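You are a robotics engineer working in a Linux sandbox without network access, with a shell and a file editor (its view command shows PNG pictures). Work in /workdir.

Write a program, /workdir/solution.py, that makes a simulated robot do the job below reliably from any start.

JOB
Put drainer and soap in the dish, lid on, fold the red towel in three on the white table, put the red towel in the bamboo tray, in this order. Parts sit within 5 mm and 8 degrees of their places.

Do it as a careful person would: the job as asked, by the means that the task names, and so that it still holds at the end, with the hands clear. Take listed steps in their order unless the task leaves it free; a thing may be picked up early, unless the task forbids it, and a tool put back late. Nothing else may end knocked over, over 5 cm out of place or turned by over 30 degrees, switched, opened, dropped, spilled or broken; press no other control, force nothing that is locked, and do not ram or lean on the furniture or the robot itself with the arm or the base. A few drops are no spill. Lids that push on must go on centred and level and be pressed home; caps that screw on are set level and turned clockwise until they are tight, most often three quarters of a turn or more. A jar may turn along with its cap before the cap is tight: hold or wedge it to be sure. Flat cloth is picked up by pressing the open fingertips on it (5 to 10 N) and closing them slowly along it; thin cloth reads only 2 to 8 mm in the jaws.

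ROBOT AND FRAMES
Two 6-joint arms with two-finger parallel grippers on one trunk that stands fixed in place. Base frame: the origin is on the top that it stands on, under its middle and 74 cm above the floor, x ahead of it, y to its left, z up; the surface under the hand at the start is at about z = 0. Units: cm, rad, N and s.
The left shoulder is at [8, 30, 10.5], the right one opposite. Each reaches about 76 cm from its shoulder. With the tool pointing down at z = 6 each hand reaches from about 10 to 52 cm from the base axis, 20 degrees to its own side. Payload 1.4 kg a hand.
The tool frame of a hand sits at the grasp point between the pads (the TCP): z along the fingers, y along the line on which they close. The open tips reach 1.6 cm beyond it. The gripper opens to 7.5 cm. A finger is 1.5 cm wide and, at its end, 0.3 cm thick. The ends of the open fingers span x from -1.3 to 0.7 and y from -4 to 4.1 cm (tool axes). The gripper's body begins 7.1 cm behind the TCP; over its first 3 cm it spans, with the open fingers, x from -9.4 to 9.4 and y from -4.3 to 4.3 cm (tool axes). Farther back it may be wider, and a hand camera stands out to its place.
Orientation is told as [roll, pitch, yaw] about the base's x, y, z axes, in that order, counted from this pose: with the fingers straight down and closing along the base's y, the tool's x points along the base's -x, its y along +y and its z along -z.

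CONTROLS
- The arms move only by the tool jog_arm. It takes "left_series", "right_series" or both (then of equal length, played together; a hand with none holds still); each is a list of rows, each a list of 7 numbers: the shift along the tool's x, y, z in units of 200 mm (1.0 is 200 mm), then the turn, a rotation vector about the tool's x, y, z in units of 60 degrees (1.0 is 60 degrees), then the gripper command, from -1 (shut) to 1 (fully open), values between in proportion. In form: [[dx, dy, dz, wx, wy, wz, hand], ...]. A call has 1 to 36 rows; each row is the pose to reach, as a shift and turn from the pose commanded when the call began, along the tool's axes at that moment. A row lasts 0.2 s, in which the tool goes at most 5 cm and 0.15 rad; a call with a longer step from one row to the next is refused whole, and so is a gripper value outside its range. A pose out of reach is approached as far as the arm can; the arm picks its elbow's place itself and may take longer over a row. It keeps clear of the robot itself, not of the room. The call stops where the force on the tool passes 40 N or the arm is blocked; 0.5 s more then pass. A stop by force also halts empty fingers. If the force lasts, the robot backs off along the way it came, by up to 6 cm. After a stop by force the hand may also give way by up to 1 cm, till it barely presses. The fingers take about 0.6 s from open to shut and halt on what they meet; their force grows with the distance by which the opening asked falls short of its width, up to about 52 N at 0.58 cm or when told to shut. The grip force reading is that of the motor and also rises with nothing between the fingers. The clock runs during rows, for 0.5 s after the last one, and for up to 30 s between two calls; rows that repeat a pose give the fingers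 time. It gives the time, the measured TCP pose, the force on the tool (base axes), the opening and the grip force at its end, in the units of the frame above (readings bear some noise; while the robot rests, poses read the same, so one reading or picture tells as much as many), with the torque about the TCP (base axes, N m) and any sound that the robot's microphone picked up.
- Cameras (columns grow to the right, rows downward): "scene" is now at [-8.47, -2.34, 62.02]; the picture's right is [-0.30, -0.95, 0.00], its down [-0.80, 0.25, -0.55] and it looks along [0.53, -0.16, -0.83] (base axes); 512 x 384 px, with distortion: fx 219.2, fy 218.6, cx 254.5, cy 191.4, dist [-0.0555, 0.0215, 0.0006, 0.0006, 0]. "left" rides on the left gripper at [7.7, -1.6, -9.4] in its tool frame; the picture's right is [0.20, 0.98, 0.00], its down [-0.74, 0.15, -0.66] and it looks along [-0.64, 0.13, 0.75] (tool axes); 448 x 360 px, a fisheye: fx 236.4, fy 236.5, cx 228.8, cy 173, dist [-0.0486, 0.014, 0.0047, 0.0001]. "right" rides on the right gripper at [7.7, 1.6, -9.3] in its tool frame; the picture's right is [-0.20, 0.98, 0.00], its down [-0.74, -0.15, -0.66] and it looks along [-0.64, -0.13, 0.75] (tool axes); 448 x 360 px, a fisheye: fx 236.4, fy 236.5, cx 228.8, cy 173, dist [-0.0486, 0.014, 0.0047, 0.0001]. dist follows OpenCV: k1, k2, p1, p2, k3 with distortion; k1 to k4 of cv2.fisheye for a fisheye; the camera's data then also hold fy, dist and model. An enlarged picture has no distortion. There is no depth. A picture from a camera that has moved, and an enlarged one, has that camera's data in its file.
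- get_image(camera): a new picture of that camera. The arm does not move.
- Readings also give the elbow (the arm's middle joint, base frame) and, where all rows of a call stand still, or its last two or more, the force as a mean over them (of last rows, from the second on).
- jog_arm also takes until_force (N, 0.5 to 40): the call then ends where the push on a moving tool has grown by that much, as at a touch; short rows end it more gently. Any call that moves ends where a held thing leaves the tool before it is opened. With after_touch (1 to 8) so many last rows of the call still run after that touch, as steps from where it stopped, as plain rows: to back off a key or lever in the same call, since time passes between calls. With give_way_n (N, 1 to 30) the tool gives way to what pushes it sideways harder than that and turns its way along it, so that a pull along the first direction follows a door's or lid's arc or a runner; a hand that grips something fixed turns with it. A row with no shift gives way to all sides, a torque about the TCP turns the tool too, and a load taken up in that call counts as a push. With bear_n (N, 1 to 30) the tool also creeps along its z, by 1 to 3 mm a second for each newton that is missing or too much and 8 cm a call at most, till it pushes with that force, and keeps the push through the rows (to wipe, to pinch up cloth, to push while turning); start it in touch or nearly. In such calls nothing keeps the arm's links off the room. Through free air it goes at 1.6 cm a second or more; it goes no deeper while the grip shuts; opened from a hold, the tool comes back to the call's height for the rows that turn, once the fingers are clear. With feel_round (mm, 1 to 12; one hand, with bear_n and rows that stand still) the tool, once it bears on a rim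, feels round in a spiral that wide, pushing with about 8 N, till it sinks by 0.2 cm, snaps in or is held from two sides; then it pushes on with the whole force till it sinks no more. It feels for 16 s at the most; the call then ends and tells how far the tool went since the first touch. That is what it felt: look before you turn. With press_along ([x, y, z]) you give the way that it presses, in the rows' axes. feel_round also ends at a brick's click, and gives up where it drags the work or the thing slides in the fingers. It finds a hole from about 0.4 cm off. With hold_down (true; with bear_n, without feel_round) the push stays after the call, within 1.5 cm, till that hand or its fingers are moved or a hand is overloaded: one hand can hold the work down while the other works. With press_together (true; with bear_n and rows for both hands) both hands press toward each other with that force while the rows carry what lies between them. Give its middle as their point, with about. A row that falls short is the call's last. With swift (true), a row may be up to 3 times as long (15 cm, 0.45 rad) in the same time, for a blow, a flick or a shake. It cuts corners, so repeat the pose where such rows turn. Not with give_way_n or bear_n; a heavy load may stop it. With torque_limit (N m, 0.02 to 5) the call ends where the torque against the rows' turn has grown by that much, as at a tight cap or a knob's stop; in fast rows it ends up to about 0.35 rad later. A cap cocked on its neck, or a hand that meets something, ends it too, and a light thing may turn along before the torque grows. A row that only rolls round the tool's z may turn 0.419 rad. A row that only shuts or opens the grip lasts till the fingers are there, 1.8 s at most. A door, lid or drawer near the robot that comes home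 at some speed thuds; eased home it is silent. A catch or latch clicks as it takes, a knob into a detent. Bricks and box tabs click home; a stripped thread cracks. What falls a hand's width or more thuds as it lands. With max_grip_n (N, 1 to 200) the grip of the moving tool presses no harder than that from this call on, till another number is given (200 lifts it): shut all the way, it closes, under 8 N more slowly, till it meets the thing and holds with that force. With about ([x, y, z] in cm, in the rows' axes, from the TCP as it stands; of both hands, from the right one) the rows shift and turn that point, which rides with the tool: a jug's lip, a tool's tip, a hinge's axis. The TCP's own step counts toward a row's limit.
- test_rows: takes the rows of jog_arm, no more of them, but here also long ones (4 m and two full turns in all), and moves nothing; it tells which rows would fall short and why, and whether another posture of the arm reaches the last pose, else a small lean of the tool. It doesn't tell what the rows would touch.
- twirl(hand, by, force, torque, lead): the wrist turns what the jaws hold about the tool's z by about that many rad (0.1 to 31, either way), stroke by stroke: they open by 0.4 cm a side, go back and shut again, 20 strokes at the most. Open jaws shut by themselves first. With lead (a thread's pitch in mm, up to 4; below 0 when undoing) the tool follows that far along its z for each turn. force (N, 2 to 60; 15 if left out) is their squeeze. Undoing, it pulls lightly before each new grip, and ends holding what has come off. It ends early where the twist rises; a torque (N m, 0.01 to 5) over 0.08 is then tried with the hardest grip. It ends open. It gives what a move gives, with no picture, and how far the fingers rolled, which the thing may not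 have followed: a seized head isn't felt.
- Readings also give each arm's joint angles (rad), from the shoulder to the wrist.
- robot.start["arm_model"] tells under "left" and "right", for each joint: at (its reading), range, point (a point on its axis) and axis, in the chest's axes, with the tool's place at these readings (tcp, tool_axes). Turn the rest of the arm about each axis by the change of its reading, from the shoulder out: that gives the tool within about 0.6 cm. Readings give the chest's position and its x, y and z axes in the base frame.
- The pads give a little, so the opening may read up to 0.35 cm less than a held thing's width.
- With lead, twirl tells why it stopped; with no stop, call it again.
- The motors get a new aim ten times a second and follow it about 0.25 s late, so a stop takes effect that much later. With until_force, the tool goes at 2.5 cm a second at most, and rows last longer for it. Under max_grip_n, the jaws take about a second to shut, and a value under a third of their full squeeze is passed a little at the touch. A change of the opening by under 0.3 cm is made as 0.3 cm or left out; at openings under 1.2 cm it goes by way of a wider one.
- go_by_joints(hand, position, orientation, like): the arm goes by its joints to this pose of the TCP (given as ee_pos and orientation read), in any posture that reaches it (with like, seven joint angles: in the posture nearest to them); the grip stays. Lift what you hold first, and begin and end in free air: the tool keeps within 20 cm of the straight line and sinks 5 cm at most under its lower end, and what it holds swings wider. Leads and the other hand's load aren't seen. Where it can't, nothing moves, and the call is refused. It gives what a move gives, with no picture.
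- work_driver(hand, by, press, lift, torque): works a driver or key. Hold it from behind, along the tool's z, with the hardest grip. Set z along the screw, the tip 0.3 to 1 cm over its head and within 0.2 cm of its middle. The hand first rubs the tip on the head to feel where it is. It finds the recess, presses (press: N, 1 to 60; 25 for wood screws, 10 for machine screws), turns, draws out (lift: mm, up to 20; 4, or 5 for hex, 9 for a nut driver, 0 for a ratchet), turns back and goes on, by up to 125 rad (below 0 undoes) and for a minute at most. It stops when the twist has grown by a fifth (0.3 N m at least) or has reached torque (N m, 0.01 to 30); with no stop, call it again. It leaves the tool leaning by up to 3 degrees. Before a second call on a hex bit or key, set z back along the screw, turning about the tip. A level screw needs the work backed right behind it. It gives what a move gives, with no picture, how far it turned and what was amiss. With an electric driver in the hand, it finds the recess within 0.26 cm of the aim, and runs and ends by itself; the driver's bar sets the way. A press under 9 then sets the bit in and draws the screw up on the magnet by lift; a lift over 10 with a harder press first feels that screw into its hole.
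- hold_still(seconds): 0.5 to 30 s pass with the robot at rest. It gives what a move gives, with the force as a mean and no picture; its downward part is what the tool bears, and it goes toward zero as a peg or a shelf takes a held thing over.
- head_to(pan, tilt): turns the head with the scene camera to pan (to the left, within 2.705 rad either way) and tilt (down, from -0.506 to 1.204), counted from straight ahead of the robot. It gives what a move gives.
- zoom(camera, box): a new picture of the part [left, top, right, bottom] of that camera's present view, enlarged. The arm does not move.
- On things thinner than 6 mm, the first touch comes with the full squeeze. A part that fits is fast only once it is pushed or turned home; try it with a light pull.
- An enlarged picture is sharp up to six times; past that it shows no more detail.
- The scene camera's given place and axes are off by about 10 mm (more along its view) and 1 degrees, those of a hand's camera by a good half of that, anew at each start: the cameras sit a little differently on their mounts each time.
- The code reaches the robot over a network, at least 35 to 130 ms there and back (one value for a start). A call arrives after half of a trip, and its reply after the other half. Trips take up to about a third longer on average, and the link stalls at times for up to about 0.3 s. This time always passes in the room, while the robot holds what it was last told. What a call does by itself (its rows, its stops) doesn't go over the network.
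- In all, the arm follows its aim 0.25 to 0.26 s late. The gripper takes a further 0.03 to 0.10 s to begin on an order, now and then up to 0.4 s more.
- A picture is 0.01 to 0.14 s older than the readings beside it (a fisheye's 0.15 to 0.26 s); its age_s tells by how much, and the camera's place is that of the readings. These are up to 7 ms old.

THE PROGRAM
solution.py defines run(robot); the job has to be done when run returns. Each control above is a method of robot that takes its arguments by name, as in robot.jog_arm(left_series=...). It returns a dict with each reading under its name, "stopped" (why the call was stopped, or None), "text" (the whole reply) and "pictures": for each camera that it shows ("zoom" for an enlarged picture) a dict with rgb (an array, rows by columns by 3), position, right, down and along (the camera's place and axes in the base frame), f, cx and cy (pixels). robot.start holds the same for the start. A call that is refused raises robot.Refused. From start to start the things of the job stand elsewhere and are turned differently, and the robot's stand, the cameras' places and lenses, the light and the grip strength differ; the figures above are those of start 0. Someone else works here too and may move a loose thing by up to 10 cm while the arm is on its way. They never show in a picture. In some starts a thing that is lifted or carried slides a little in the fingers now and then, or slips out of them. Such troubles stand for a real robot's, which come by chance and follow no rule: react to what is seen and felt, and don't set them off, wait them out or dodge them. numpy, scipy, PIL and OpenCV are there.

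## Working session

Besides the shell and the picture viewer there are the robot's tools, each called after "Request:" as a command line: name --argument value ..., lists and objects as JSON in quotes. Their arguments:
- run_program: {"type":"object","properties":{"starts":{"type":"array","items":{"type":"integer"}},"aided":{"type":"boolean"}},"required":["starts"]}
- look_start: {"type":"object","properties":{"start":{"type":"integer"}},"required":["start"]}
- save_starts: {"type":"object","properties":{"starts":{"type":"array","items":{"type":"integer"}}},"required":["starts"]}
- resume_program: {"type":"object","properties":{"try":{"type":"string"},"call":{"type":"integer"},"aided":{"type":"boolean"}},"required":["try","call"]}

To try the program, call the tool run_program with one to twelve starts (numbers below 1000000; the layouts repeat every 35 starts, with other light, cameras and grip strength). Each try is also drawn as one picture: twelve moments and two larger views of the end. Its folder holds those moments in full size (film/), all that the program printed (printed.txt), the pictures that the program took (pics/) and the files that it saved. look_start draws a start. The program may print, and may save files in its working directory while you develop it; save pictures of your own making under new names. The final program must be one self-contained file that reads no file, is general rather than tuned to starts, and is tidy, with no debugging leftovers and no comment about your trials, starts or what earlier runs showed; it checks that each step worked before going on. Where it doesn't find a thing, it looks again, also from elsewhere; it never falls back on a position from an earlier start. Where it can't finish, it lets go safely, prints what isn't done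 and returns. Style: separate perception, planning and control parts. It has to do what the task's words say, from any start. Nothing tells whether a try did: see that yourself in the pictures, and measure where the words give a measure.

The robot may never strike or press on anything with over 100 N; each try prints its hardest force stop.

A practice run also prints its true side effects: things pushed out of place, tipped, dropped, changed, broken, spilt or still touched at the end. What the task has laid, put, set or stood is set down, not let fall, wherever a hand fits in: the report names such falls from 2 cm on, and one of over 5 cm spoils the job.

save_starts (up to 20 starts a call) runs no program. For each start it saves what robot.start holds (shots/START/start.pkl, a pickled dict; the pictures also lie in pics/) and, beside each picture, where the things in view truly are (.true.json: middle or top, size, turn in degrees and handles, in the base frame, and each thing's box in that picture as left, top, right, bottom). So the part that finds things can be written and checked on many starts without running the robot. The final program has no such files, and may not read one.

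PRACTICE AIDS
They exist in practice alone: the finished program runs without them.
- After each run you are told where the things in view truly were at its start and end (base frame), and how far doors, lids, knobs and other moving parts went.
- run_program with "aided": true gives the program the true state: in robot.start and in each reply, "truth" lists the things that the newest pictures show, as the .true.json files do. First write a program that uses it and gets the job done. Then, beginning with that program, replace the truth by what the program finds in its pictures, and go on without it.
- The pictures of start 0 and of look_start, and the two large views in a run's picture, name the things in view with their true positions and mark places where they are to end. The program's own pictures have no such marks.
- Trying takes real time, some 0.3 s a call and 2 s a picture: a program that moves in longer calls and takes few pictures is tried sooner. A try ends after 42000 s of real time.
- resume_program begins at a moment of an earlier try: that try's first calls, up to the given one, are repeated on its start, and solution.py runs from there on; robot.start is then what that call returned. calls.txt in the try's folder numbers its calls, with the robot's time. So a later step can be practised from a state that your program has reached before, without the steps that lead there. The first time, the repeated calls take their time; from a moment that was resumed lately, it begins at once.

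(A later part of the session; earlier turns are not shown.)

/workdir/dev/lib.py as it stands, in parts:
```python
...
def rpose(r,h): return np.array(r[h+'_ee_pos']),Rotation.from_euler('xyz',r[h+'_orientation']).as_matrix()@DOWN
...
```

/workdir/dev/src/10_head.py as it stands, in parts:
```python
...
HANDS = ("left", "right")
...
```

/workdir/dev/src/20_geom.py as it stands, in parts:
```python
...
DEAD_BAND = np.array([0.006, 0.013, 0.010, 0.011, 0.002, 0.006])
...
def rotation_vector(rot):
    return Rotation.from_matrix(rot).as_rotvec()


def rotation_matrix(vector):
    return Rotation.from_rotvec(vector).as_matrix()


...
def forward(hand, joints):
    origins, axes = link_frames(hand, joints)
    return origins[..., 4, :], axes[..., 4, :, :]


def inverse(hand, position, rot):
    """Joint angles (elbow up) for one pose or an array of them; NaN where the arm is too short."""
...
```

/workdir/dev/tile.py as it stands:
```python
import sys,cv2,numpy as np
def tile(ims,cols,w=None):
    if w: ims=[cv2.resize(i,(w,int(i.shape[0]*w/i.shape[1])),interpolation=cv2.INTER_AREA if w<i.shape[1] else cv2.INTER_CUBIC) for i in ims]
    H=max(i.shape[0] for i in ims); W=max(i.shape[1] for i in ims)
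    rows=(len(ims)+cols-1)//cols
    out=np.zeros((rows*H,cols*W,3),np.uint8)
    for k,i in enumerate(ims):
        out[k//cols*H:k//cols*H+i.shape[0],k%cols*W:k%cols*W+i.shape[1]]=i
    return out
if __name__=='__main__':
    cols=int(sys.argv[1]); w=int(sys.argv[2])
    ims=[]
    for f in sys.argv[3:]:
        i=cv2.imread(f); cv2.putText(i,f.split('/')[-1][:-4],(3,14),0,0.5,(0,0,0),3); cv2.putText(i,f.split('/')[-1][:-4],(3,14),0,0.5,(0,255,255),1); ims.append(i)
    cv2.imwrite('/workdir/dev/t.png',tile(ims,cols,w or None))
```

View /workdir/dev/t.png

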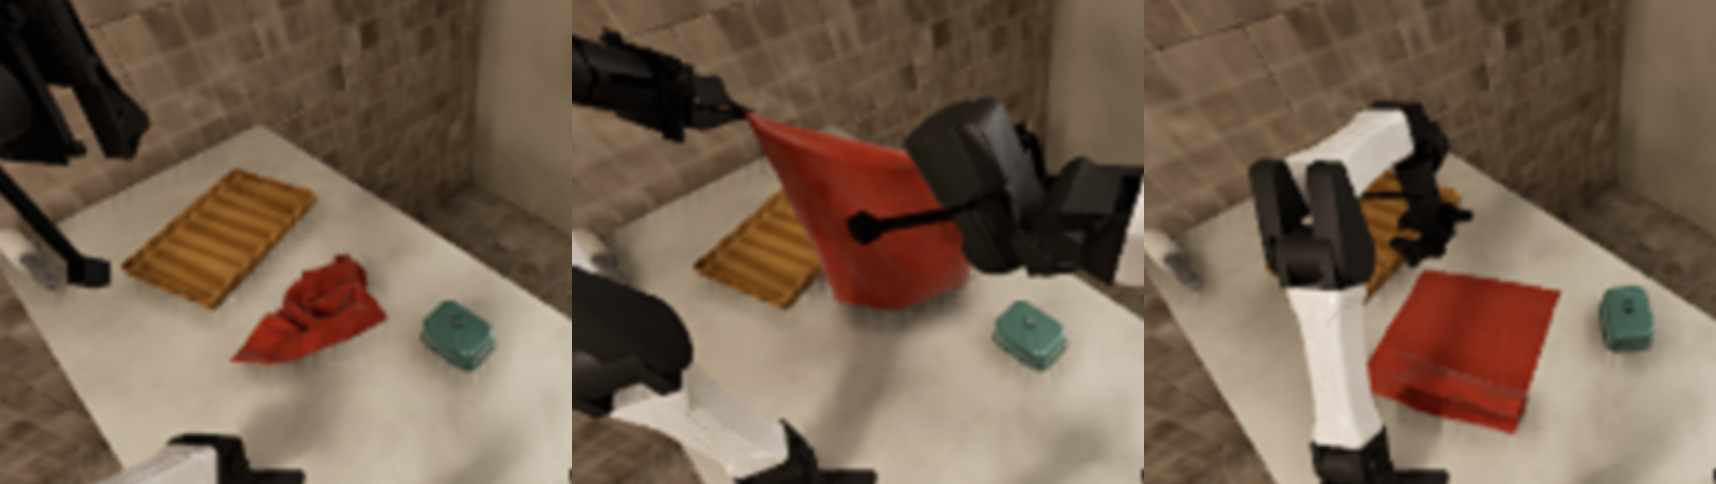

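```bash
cd /workdir/dev; cat exp/light.py; cat cmp.py; sed -n '/^9[5-9] /,/^140 /p' ../runs/035_start548/out.txt | cut -c1-220
```

```text
def keep_hands(*a): pass
def keep_scene(*a): pass
def keep_fit(*a): pass
class suppress:
    def __init__(s, k): s.k = k
    def __enter__(s): pass
    def __exit__(s, t, e, tb):
        if t and issubclass(t, s.k): note('failed', e); return True
run = guarded(run)
"""cmp.py SRC RUN: plays a logged run open loop through the code in SRC and stores the calls it makes"""
import sys,os; os.environ['SRC']=sys.argv[1]
exec(open('/workdir/dev/lib.py').read())
def keep_towel(*a): pass
keep_hands=keep_scene=keep_towel
class End(Exception): pass
class Replay:
    class Refused(Exception): pass
    def __init__(s,d): s.start,s.log=runlog(d); s.k=0; s.calls=[]
    def __getattr__(s,name):
        def g(**kw):
            s.calls.append((name,kw))
            for skip in range(3):
                if s.k+skip<len(s.log) and s.log[s.k+skip][1]==name and s.log[s.k+skip][2].get('camera')==kw.get('camera'):
                    s.k+=skip+1; return s.log[s.k-1][3]
                if s.k+skip>=len(s.log) or s.log[s.k+skip][1]!='zoom': break
            if name=='zoom' and s.log[s.k-1][1]=='zoom': return s.log[s.k-1][3]
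            raise End()
        return g
for d in sys.argv[2:]:
    R=Replay(d)
    try: run(R)
    except End: pass
    print(d,R.k,len(R.log)); pickle.dump(R.calls,open(f'/tmp/calls_{sys.argv[1]}_{d}.pkl','wb'))
95 81s/213 found tray 1.00 [39.36,37.2,-0.0]
96 81s/214 found lid 1.00 [36.52,-46.62,0.0]
98 81s/216 towel [[26.99,-4.7],2.97,30.30,19.64] 403.00 0 False
98 81s/218 spread site [46.0,0.0,0.0] 0.13
98 81s/219 spread site [46.0,0.0,0.0] 0.13
98 81s/221 pinch left [13.62,-7.14] 0.22 0.49
99 90s/232 pinch right [35.13,-14.39] 0.13 0.13
102 94s/239 flat left [-0.33,-3.13]
102 94s/239 aimed left [-1.34,-0.53] 0.96
103 94s/240 flat right [0.17,0.17]
103 94s/240 aimed right [0.17,0.17] 0.95
104 96s/248 ! jog_arm  [left hand out of reach, approached as far as the arm can: row 8 (row 8: the arm would meet the robot's body; short by 0.6 cm and 0.017 rad)]
105 97s/252 ! jog_arm  [left hand out of reach, approached as far as the arm can: row 1 (row 1: the arm would meet the robot's body; short by 3.0 cm and 0.052 rad)]
105 97s/252 pressed {left:[[-0.04,0.08,1.69],[1.30,-3.10,13.30]],right:[[0.08,-0.21,0.09],[-2.10,-1.60,9.10]]}
107 104s/289 ! jog_arm  [left hand out of reach, approached as far as the arm can: row 1 (row 1: the arm would meet the robot's body; short by 0.4 cm and 0.0 rad)]
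108 105s/295 lifted {left:0.46,right:0.42}
112 123s/400 ! jog_arm  [right hand out of reach, approached as far as the arm can: row 1 (row 1: the arm can't take that pose from this posture; short by 0.0 cm and 0.07 rad)]
116 130s/411 found tray 1.00 [39.36,37.2,-0.0]
117 130s/412 found lid 1.00 [36.53,-46.63,0.0]
119 130s/414 towel [[34.0,-0.63],0.00,32.50,31.75] 930.22 4 False
119 130s/414 spread site [46.0,0.0,0.0] 0.13
119 130s/419 fold site [32.0,-8.0,-0.17] 2.44
119 130s/422 pinch left [48.22,11.11] 0.13 0.15
120 143s/439 pinch right [47.83,-14.8] 0.09 0.05
123 148s/448 flat left [0.2,-0.3]
123 148s/448 aimed left [0.2,-0.3] 0.96
124 148s/450 flat right [0.4,-0.1]
124 148s/450 aimed right [0.4,-0.1] 0.71
125 151s/460 pressed {left:[[0.61,0.66,-0.01],[-2.50,0.80,15.60]],right:[[-0.57,-1.91,0.21],[1.20,-0.80,19.70]]}
127 154s/473 LAG right [0.69,1.85,2.03]
127 154s/473 lifted {left:0.22,right:0.29}
131 165s/537 lower edge [32.0,-8.0,-0.17] [29.8,-11.2,-0.14] 29.42 0.94 0.95
134 168s/558 lower edge [29.8,-11.2,-0.14] [29.95,-11.2,-0.16] 29.51 0.93 0.96
137 180s/625 LAG left [-0.06,-0.34,3.0]
141 188s/641 found tray 0.99 [39.37,37.2,-0.0]
142 188s/641 found lid 1.00 [36.52,-46.61,0.0]
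144 188s/643 towel [[38.08,-13.07],1.44,31.46,17.36] 464.44 1 True
144 188s/645 stow 3.64 [36.37,28.2,3.25] [0.22,0.28]
144 188s/645 slide left [0.1,-12.05,3.15] 0.00 [39.37,37.2,1.78] [36.37,28.2,3.25]
146 193s/654 rim at 0.00
149 197s/661 rim 0.78 [0.09,-12.2,3.69]
151 204s/681 slid [0.04,0.32,-0.11] [0.0,-0.01,-0.0] 0.77 [5.90,2.00,-1.40]
158 212s/695 found tray 1.00 [36.55,28.65,-0.0]
159 212s/696 found lid 1.00 [36.53,-46.63,0.0]
161 212s/698 towel [[37.7,-12.89],1.47,31.42,17.35] 464.19 1 True
161 212s/700 stow 0.36 [36.55,28.65,3.26] [0.20,0.36]
161 212s/700 pinch left [33.0,-0.83] 0.20 0.00
162 219s/709 pinch right [30.62,-23.71] 0.36 0.43
165 224s/718 aimed left [1.74,-0.18] 0.87
166 224s/719 aimed right [0.15,-0.02] 0.78
169 229s/751 pressed {left:[[1.5,-0.3,1.65],[1.70,-3.20,4.10]],right:[[1.16,-0.45,0.9],[-3.90,2.10,4.80]]}
171 233s/789 lifted {left:1.09,right:0.83}
178 251s/901 found tray 1.00 [36.55,28.64,-0.0]
179 251s/902 found lid 1.00 [36.52,-46.61,0.0]
181 251s/903 towel [[36.78,29.41],1.73,31.11,17.44] 466.31 1 True
183 251s/905 found tray 1.00 [36.56,28.64,-0.0]
183 251s/905 tray off [2.82,8.56] -84.83
183 251s/905 slide left [0.1,-12.05,3.15] 0.00 [36.56,28.64,3.26] [39.37,37.2,1.78]
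185 257s/912 rim at 0.10
188 260s/919 rim 0.77 [-0.15,-12.02,3.74]
190 268s/966 slid [-0.31,-0.03,-0.16] [-0.0,0.01,0.0] 0.77 [8.90,-1.70,-0.60]
197 275s/979 found tray 1.00 [38.41,37.19,-0.0]
197 275s/979 tray off [0.96,0.02] -2.42
197 275s/979 tray off [0.96,0.02] -2.42
199 275s/981 found tray 0.99 [38.41,37.2,-0.0]
200 275s/981 found lid 1.00 [36.53,-46.63,0.0]
202 275s/983 towel [[39.89,39.17],0.33,32.38,17.32] 499.84 0 True
204 275s/985 found lid 1.00 [36.08,-46.16,0.5]
204 275s/985 END []
```

```bash
cd /workdir/dev && cat > t54.py <<'E'
exec(open('/workdir/dev/lib.py').read())
rows=[]
for d in sorted(glob.glob('/workdir/runs/03[45]_start*')):
    st,log=pickle.load(open(d+'/log.pkl','rb'))
    out=open(d+'/out.txt').read()
    for h in HANDS:
        lagcalls=[int(l.split()[0]) for l in out.split('\n') if 'LAG '+h in l]
        aim=rpose(st,h); q=inverse(h,*aim); lead=np.zeros(6)
        for n,name,kw,r in log:
            if name!='jog_arm' or h+'_series' not in kw: continue
            if r['stopped'] or 'out of reach' in r['text'] or any(n>=c for c in lagcalls): break
            for row in kw[h+'_series']:
                p=(aim[0]+aim[1]@np.array(row[:3])*20,aim[1]@rotation_matrix(np.array(row[3:6])*np.pi/3))
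                q2=inverse(h,*p); lead=np.clip(lead+np.nan_to_num(q2-q),-DEAD_BAND,DEAD_BAND); q=q2
            aim=p
            if row[6]==1 and len(kw[h+'_series'])>=6:
                m=np.delete(r[h+'_joint angles'],2); e=forward(h,m+lead); e0=forward(h,m)
                rows.append([int(d[-3:]),h=='left',n,aim[0][2],*(q-m-lead),*(e[0]-aim[0]),*rotation_vector(e[1]@aim[1].T),*(q-m),*lead,*(e0[0]-rpose(r,h)[0])])
R=np.array(rows); pickle.dump(R,open('lag3.pkl','wb'))
np.set_printoptions(precision=4)
for name,sel in (('low',R[:,3]<20),('park',R[:,3]>30)):
    X=R[sel]; print(name,len(X)); print(' joint res mean',X[:,4:10].mean(0),'sd',X[:,4:10].std(0))
    print(' pos mean',X[:,10:13].mean(0),'sd',X[:,10:13].std(0),'pct',np.percentile(np.linalg.norm(X[:,10:13],axis=1),[50,90,99,100]))
    print(' rot pct',np.percentile(np.linalg.norm(X[:,13:16],axis=1),[50,90,99,100]))
    print(' gain',[(np.polyfit(X[:,22+k],X[:,16+k],1)).round(4).tolist() for k in range(6)])
    print(' fk-vs-reading',np.abs(X[:,28:31]).max(0))
E
python3 t54.py; grep -n "LAG" src/*.py
```

```text
low 273
 joint res mean [-0.0018 -0.0011 -0.0035  0.0007  0.     -0.0008] sd [0.0046 0.0065 0.0096 0.0084 0.0069 0.0041]
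 pos mean [-0.1183 -0.0166 -0.1003] sd [0.1901 0.182  0.1636] pct [0.2734 0.526  0.7828 0.9632]
 rot pct [0.0097 0.016  0.0336 0.0381]
 gain [[0.697, -0.0008], [0.7566, 0.0018], [0.9782, -0.0035], [0.7141, 0.0025], [2.7899, -0.0001], [1.0821, -0.0007]]
 fk-vs-reading [0.0642 0.0754 0.0991]
park 294
 joint res mean [ 0.0006  0.0067 -0.003   0.0012 -0.0021  0.0001] sd [0.0147 0.0072 0.0089 0.0066 0.0153 0.0049]
 pos mean [-0.1787 -0.0345  0.0556] sd [0.222  0.1933 0.2353] pct [0.3486 0.6131 0.8789 1.078 ]
 rot pct [0.0118 0.0204 0.0274 0.0319]
 gain [[0.9132, 0.0004], [0.2763, -0.0012], [0.6791, -0.0032], [0.9546, 0.0008], [1.5897, -0.0023], [1.115, 0.0]]
 fk-vs-reading [0.0697 0.0698 0.0985]
src/30_control.py:101:            note('LAG', hand, self.aim[hand][0] - self.pose(hand)[0])
```

```bash
cd /workdir/dev && for d in ../runs/03[45]_start*; do echo "== ${d##*start} $(awk '/ stow /{buf=""} /aimed|pressed|lifted/{$1="";$2="";buf=buf $0} END{print buf}' $d/out.txt | sed 's/  */ /g' | cut -c1-330)"; done; cat src/56_plan_tray.py
```

```text
== 525  aimed left [-0.35,0.05] 0.83 aimed right [0.05,-0.01] 0.87 pressed {left:[[1.39,-0.07,0.75],[-0.80,-1.20,5.00]],right:[[1.1,-0.12,0.4],[-3.20,1.90,5.50]]} lifted {left:1.09,right:0.94}
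== 526  aimed left [0.57,-0.32] 0.72 aimed right [-1.36,0.75] 0.90 pressed {left:[[1.2,-0.76,0.46],[-5.90,1.40,4.30]],right:[[1.22,-0.72,1.21],[-0.80,1.90,3.80]]} lifted {left:0.80,right:1.04}
== 527  aimed left [-0.34,0.3] 0.83 aimed right [1.02,-0.89] 0.85 pressed {left:[[0.81,-0.81,0.37],[-2.40,2.30,5.70]],right:[[1.02,-0.83,0.86],[-1.30,-1.00,1.50]]} lifted {left:0.94,right:0.83}
== 528  aimed left [-0.15,0.03] 0.90 aimed right [-0.34,0.06] 0.92 pressed {left:[[-0.09,-0.15,0.29],[-3.70,2.40,11.40]],right:[[0.63,-0.22,0.81],[-3.80,-1.90,8.30]]} lifted {left:0.79,right:0.79}
== 529  aimed left [-0.44,-0.08] 0.93 aimed right [-0.05,-0.01] 0.90 pressed {left:[[0.88,0.32,0.64],[-3.50,-0.10,6.10]],right:[[0.89,-0.02,0.56],[-3.30,-1.40,7.00]]} lifted {left:0.80,right:0.87}
== 530  aimed left [0.44,0.1] 0.87 aimed right [-0.44,-0.1] 0.90 pressed {left:[[1.42,0.41,0.93],[-4.80,3.10,5.70]],right:[[0.81,0.02,0.66],[-1.00,0.30,6.60]]} lifted {left:0.79,right:0.77}
== 531  aimed left [-0.25,-0.01] 0.95 aimed right [0.15,0.01] 0.82 pressed {left:[[1.13,0.02,1.0],[-2.60,2.10,5.70]],right:[[1.12,0.01,0.82],[-0.70,-1.70,5.30]]} lifted {left:0.73,right:0.82}
== 532  aimed left [-0.05,-0.01] 0.93 aimed right [-0.05,-0.01] 0.91 pressed {left:[[1.21,0.45,0.89],[-4.60,2.50,5.80]],right:[[1.02,-0.16,0.74],[-2.50,0.70,7.60]]} lifted {left:0.86,right:0.79}
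== 533  aimed left [-0.14,-0.04] 0.90 aimed right [1.11,0.31] 0.76 pressed {left:[[1.14,0.56,0.74],[-2.60,1.20,6.20]],right:[[1.46,0.34,0.98],[-1.00,-0.10,7.10]]} lifted {left:0.80,right:1.00}
== 534  aimed left [-0.35,0.28] 0.87 aimed right [-1.12,0.92] 0.86 pressed {left:[[1.05,-0.78,0.44],[-4.90,3.50,5.80]],right:[[1.05,-0.52,1.34],[0.40,4.60,2.90]]} lifted {left:0.80,right:0.80}
== 535  aimed left [-0.34,0.08] 0.94 aimed right [-0.15,0.03] 0.82 pressed {left:[[0.62,-0.27,0.6],[-2.40,3.50,6.50]],right:[[0.42,-0.38,0.59],[-4.30,-1.40,7.40]]} lifted {left:0.72,right:0.68} aimed right [-1.71,0.38] 0.75 pressed {right:[[0.17,-0.28,0.57],[-5.10,0.00,6.00]]} lifted {right:1.16}
== 536  aimed left [0.05,0.01] 0.82 aimed right [-0.54,-0.07] 0.86 pressed {left:[[0.96,0.25,0.48],[-3.90,2.80,7.20]],right:[[0.81,0.04,0.98],[-4.10,0.40,7.20]]} lifted {left:0.78,right:0.80}
== 537  aimed left [0.24,-0.07] 0.91 aimed right [-0.14,0.04] 0.94 pressed {left:[[0.71,-0.49,0.51],[0.60,0.90,7.70]],right:[[0.87,-0.37,0.69],[-5.90,-3.40,8.60]]} lifted {left:0.89,right:1.02}
== 538  aimed left [-0.42,0.36] 0.91 aimed right [1.64,-1.39] 0.84 pressed {left:[[0.06,-0.1,0.51],[-4.40,2.80,6.90]],right:[[1.37,-1.11,0.86],[0.00,1.80,3.80]]} lifted {left:0.83,right:0.74}
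== 539  aimed left [-0.45,-0.01] 0.90 aimed right [1.15,0.03] 0.87 pressed {left:[[1.62,-0.04,1.24],[-2.30,1.00,7.80]],right:[[1.5,-0.11,1.24],[-0.90,-0.80,4.30]]} lifted {left:0.70,right:0.95}
== 540  aimed left [0.05,-0.02] 0.84 aimed right [-2.69,1.22] 0.70 pressed {left:[[-0.54,-0.52,0.45],[-4.40,2.30,11.10]],right:[[1.09,-0.13,2.77],[-0.70,-0.10,1.50]]} lifted {left:0.80,right:0.61} aimed right [-2.14,0.97] 0.71 pressed {right:[[1.14,0.1,2.78],[0.50,1.20,2.10]]} lifted {right:0.70}
== 541  aimed left [0.44,0.07] 0.84 aimed right [-0.05,-0.01] 0.93 pressed {left:[[1.24,0.47,0.95],[-4.30,4.00,5.80]],right:[[1.05,-0.05,0.7],[-2.00,0.10,8.20]]} lifted {left:1.09,right:0.86}
== 542  aimed left [-0.15,-0.02] 0.90 aimed right [0.05,0.01] 0.88 pressed {left:[[1.35,0.25,0.67],[-2.00,2.90,5.00]],right:[[0.03,-0.38,0.36],[-8.00,-1.70,9.80]]} lifted {left:0.99,right:1.03}
== 543  aimed left [0.33,-0.11] 0.95 aimed right [-0.14,0.05] 0.94 pressed {left:[[0.89,-0.37,0.57],[-6.00,2.90,6.40]],right:[[1.49,-0.44,0.87],[-2.80,-0.50,4.90]]} lifted {left:1.02,right:1.22}
== 544  aimed left [-0.05,-0.0] 0.86 aimed right [-0.35,-0.02] 0.56 pressed {left:[[1.42,-0.06,0.63],[-0.70,0.50,6.10]],right:[[1.1,-0.06,1.05],[-5.50,-0.30,6.10]]} lifted {left:0.94,right:1.04}
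== 545  aimed left [1.15,0.07] 0.86 aimed right [-0.05,-0.0] 0.83 pressed {left:[[1.22,0.22,0.79],[-5.60,3.80,4.90]],right:[[1.68,0.07,1.02],[-1.20,-0.70,7.40]]} lifted {left:0.91,right:1.04}
== 546  aimed left [-0.34,-0.07] 0.92 aimed right [-0.34,-0.07] 0.89 pressed {left:[[1.16,0.42,0.67],[-3.30,2.90,5.20]],right:[[0.64,-0.22,0.72],[-2.30,1.30,5.90]]} lifted {left:0.94,right:0.83}
== 547  aimed left [0.05,-0.01] 0.92 aimed right [0.35,-0.06] 0.92 pressed {left:[[1.34,-0.23,0.73],[-2.50,-0.20,5.60]],right:[[0.99,-0.43,0.57],[-6.60,-2.30,4.80]]} lifted {left:0.94,right:0.94}
== 548  aimed left [1.74,-0.18] 0.87 aimed right [0.15,-0.02] 0.78 pressed {left:[[1.5,-0.3,1.65],[1.70,-3.20,4.10]],right:[[1.16,-0.45,0.9],[-3.90,2.10,4.80]]} lifted {left:1.09,right:0.83}


# ======================================================================================================================
# Planning: the tray
# ======================================================================================================================
# Only two hands keep the folded towel flat, and one of them can't reach the tray where it stands. So the tray is slid
# to a berth, which is a site that heads across it toward the robot, and is slid back with the towel in it.

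STACK_HALF = np.array([9.0, 15.5])
BERTH_HALF = TRAY.half[::-1]
SQUARE = np.array([point for point in square_grid((0, 0), 1, 0.25).reshape(-1, 2)
                   if np.abs(point).max() == 1 or not np.any(point % 0.5)])
SLIDING_COST = 1.5
RIM_WIDTH, RIM_OPENING, RIM_HOLD = 0.9, 3.2, 1.55
RIM_HALF = TRAY.half - RIM_WIDTH / 2
RIM = np.array([(x, side * RIM_HALF[1], 0.0) for side in (-1, 1) for x in np.linspace(-14, 14, 9)] +
               [(side * RIM_HALF[0], y, np.pi / 2) for side in (-1, 1) for y in np.linspace(-8, 8, 5)])


def tray_room(scene, sites):
    """For each berth, the tray's gap to the robot and other rigid things; it may jut out over the table's edge."""
    points = at_site(sites[:, None], *(SQUARE * BERTH_HALF).T)
    things = rigid_things(scene, (TRAY,)).gap(at_height(points, -20.0), np.zeros(len(SQUARE)))
    return np.minimum(things, np.minimum(body_gap(points) - 1.5, table_margin(scene.table, points) + 6).min(-1))


def stack_gap(stacks, sites):
    """For each site of the folded towel and each berth, the gap between towel and tray."""
    offsets = at_site(stacks[:, None, None], *(SQUARE * STACK_HALF).T) - sites[:, None, :2]
    along = direction(sites[:, None, 2])
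    beyond = np.abs(np.stack([(offsets * along).sum(-1), (offsets * normal(along)).sum(-1)], -1)) - BERTH_HALF
    return (np.linalg.norm(hinge(beyond), axis=-1) + np.minimum(beyond.max(-1), 0)).min(-1)


def berth_of(tray):
    return np.append(tray[0][:2], yaw_of(tray) + np.pi / 2)


def way_to(scene, sites):
    """The shift and turn that take the tray to a berth, or to each of an array of them."""
    change = sites - berth_of(scene.poses[TRAY])
    return at_height(change, wrap(change[..., 2], np.pi))


def berths(scene):
    """Berths that both hands can reach, and what it costs to slide the tray there."""
    now = berth_of(scene.poses[TRAY])
    changes = every(range(-54, 55, 3), range(-54, 55, 3), np.radians(range(-84, 85, 12)))
    sites, cost = now + changes, distance(changes, (0, 0)) / 30 + np.abs(changes[:, 2]) + SLIDING_COST * changes.any(1)
    to_robot = heading(sites) + np.pi
    sites[:, 2] = to_robot + wrap(sites[:, 2] - to_robot, np.pi)
    reach = np.max([distance(at_site(sites, LAY_IN[0][0][0], SIDE[hand] * CARRY_HALF), arm_base(hand))
                    for hand in HANDS], 0)
    near = (reach < np.where(cost > 0, 71, 74)) & (reach > 50 * (cost > 0))
    sites, cost, reach = sites[near], cost[near], reach[near]
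    room = np.where(cost > 0, tray_room(scene, sites), 5.0)
    room_halfway = tray_room(scene, sites - way_to(scene, sites) / 2)
    cost += 0.08 * hinge(reach - 62) + 0.3 * hinge(3.5 - room) + 0.2 * hinge(-room_halfway)
    sites, cost = sites[room > 1.5], cost[room > 1.5]
    ranks = np.unique((np.linspace(0, 1, 500, endpoint=False) ** 1.5 * len(cost)).astype(int))[:len(cost)]
    return sites[np.argsort(cost)[ranks]], np.sort(cost)[ranks]


def stow_costs(scene, stacks, spare):
    """The berths, and for each site of the folded towel and each of them how awkward it is to stow it that way."""
    sites, cost = berths(scene)
    gap = stack_gap(stacks, sites) - spare - 1.2 * (cost >= SLIDING_COST)
    gap_halfway = stack_gap(stacks, sites - way_to(scene, sites) / 2)
    cost = cost + 0.2 * hinge(2.5 - gap) + 1.5 * hinge(1 - gap) + 0.3 * hinge(-gap_halfway)
    for hand in HANDS:
        spots = at_site(stacks, STACK_HALF[0] - AT_STACK.depth, SIDE[hand] * CARRY_HALF)
        take = pinch_costs(hand, spots, stacks[:, 2], AT_STACK, rigid_things(scene, (TRAY,)))[1]
        lay = np.stack([laying_strain(hand, sites, grip) for grip in tool_axes(FLIPS)], -1)
        cost += (take.reshape(len(stacks), 1, len(FLIPS), -1).min(-1) + lay).min(-1)
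    return sites, cost


def laying_strain(hand, sites, grips):
    return (strain(hand, sites, [LAY_IN[0][0], LAY_IN[1][0]], CARRY_HALF, grips, HANGING) +
            strain(hand, sites, LAY_IN[1][-1:], CARRY_HALF, grips, REACHING))


def tray_path(scene, berth, stack=None):
    """Berths along a free way from where the tray is to this one, or None."""
    now, change, shares = berth_of(scene.poses[TRAY]), way_to(scene, berth), np.linspace(0, 1, 13)[:, None]
    for bulge, lag in itertools.product((0, 4, -4, 8, -8, 12, -12), (0, 0.3, -0.3)):
        detour = np.append(bulge * direction(heading(change) + np.pi / 2), lag)
        path = now + shares * change + np.sin(np.pi * shares) * detour
        room = np.minimum(tray_room(scene, path), np.inf if stack is None else stack_gap(stack[None], path)[0] + 0.5)
        if room.min() >= min(room[0], room[-1], 2.0) - 0.3:
            return path
    return None


def plan_slide(scene, path):
    """The hand, its grip on the rim and the tray's poses as far along the path as that grip takes it; or None."""
    spots, yaws, tilts = (np.array(column) for column in zip(*itertools.product(RIM, (0, np.pi), TILTS)))
    rots = tool_axes(spots[:, 2] + yaws, tilts)
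    tcps, obstacles = tcp_for(at_height(spots, RIM_HOLD), rots), rigid_things(scene, (TRAY,))
    poses = [standing(site, yaw_of(scene.poses[TRAY]) + site[2] - path[0, 2]) for site in path]
    cloth = distance(placed(at_height(spots, 0.0), poses[0])[:, None], scene.cloth).min(1, initial=10.0)
    options = []
    for hand in HANDS:
        cost = 2 * tilts ** 2 + 0.05 * distance(spots, (0, 0)) + 0.3 * hinge(4 - cloth)
        cost[obstacles.clearance(hand, compose(raised(poses[0], HOVER), (tcps, rots)), OPEN, 0.02) < 1] = np.inf
        worst = np.zeros(len(cost))
        for count, pose in enumerate(poses, 1):
            tools = compose(pose, (tcps, rots))
            tight = 4 * hinge(0.3 - pose_room(hand, *tools)) + 1.5 * falls_short(hand, tools, 1.5, 1.0)
            worst = np.maximum(worst, np.where(obstacles.clearance(hand, tools, RIM_OPENING) > 1.5, tight, np.inf))
            best, rest = (cost + worst).argmin(), len(poses) - count
            total = cost[best] + worst[best] + 2 * (rest > 0) + 0.3 * rest
            if count > 4 and np.isfinite(total):
                options.append((total, hand, (tcps[best], rots[best]), poses[:count]))
    return min(options, key=lambda option: option[0])[1:] if options else None


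def slide_to(scene, berth, stack=None):
    path = tray_path(scene, berth, stack)
    return None if path is None else plan_slide(scene, path)


def plan_clearing(scene):
    """A slide that takes the tray away from where the towel is best spread; None if there is little to gain."""
    others = {shape: pose for shape, pose in scene.poses.items() if shape is not TRAY}
    site = spread_sites(replace(scene, poses=others))[0]
    changes = every(range(-20, 21, 2), range(-20, 21, 2), np.radians(range(-24, 25, 12)))
    sites, now = berth_of(scene.poses[TRAY]) + changes, len(changes) // 2
    gap = stack_gap(np.array([[*at_site(site, ahead, 0), site[2]] for ahead in (-5, -19)]), sites).min(0)
    room = tray_room(scene, sites)
    cost = distance(changes, (0, 0)) / 10 + 1.5 * np.abs(changes[:, 2]) + hinge(8 - gap)
    cost += 2 * hinge(min(room[now], 4) - room)
    best = np.argsort(cost)[:60:6]
    return next(filter(None, (slide_to(scene, site) for site in sites[best[cost[best] < cost[now] - 3]])), None)


def plan_stow(stack, scene):
    """Lifts the folded towel by the long edge that its site heads to and lays it in the tray.

    The stack's fourth number is its width. Gives the move and, if the tray has to come to its site first, the slide.
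    """
    sites, costs = stow_costs(scene, stack[None, :3], 0.0)
    spots = {hand: Corner(at_site(stack, stack[3] / 2, SIDE[hand] * CARRY_HALF), stack[2] + np.pi) for hand in HANDS}
    for index in np.argsort(costs[0])[:12]:
        site, slide = sites[index], None
        if costs[0, index] > 12:
            break
        if np.abs(way_to(scene, site)).max() > 1e-6:
            slide = slide_to(scene, site, stack[:3])
            if not slide:
                continue
        then = replace(scene, poses={**scene.poses, TRAY: standing(site, site[2] + np.pi / 2)})
        pinches = best_pair(*(ranked_pinches(hand, spots[hand], 0, AT_STACK, rigid_things(scene, (TRAY,)),
                                             later=partial(laying_strain, hand, site[None])) for hand in HANDS))
        if not pinches:
            continue
        hold = Hold(grips_of(pinches), CARRY_HALF, HANGING, REACHING)
        for move in first_workable(then, pinches, stack[2], hold, [site], LAY_IN):
            note('stow', costs[0, index], site, [np.arccos(-p.rot[2, 2]) for p in pinches.values()])
            return move, slide
    raise Failed("the hands cannot bring towel and tray together")
```

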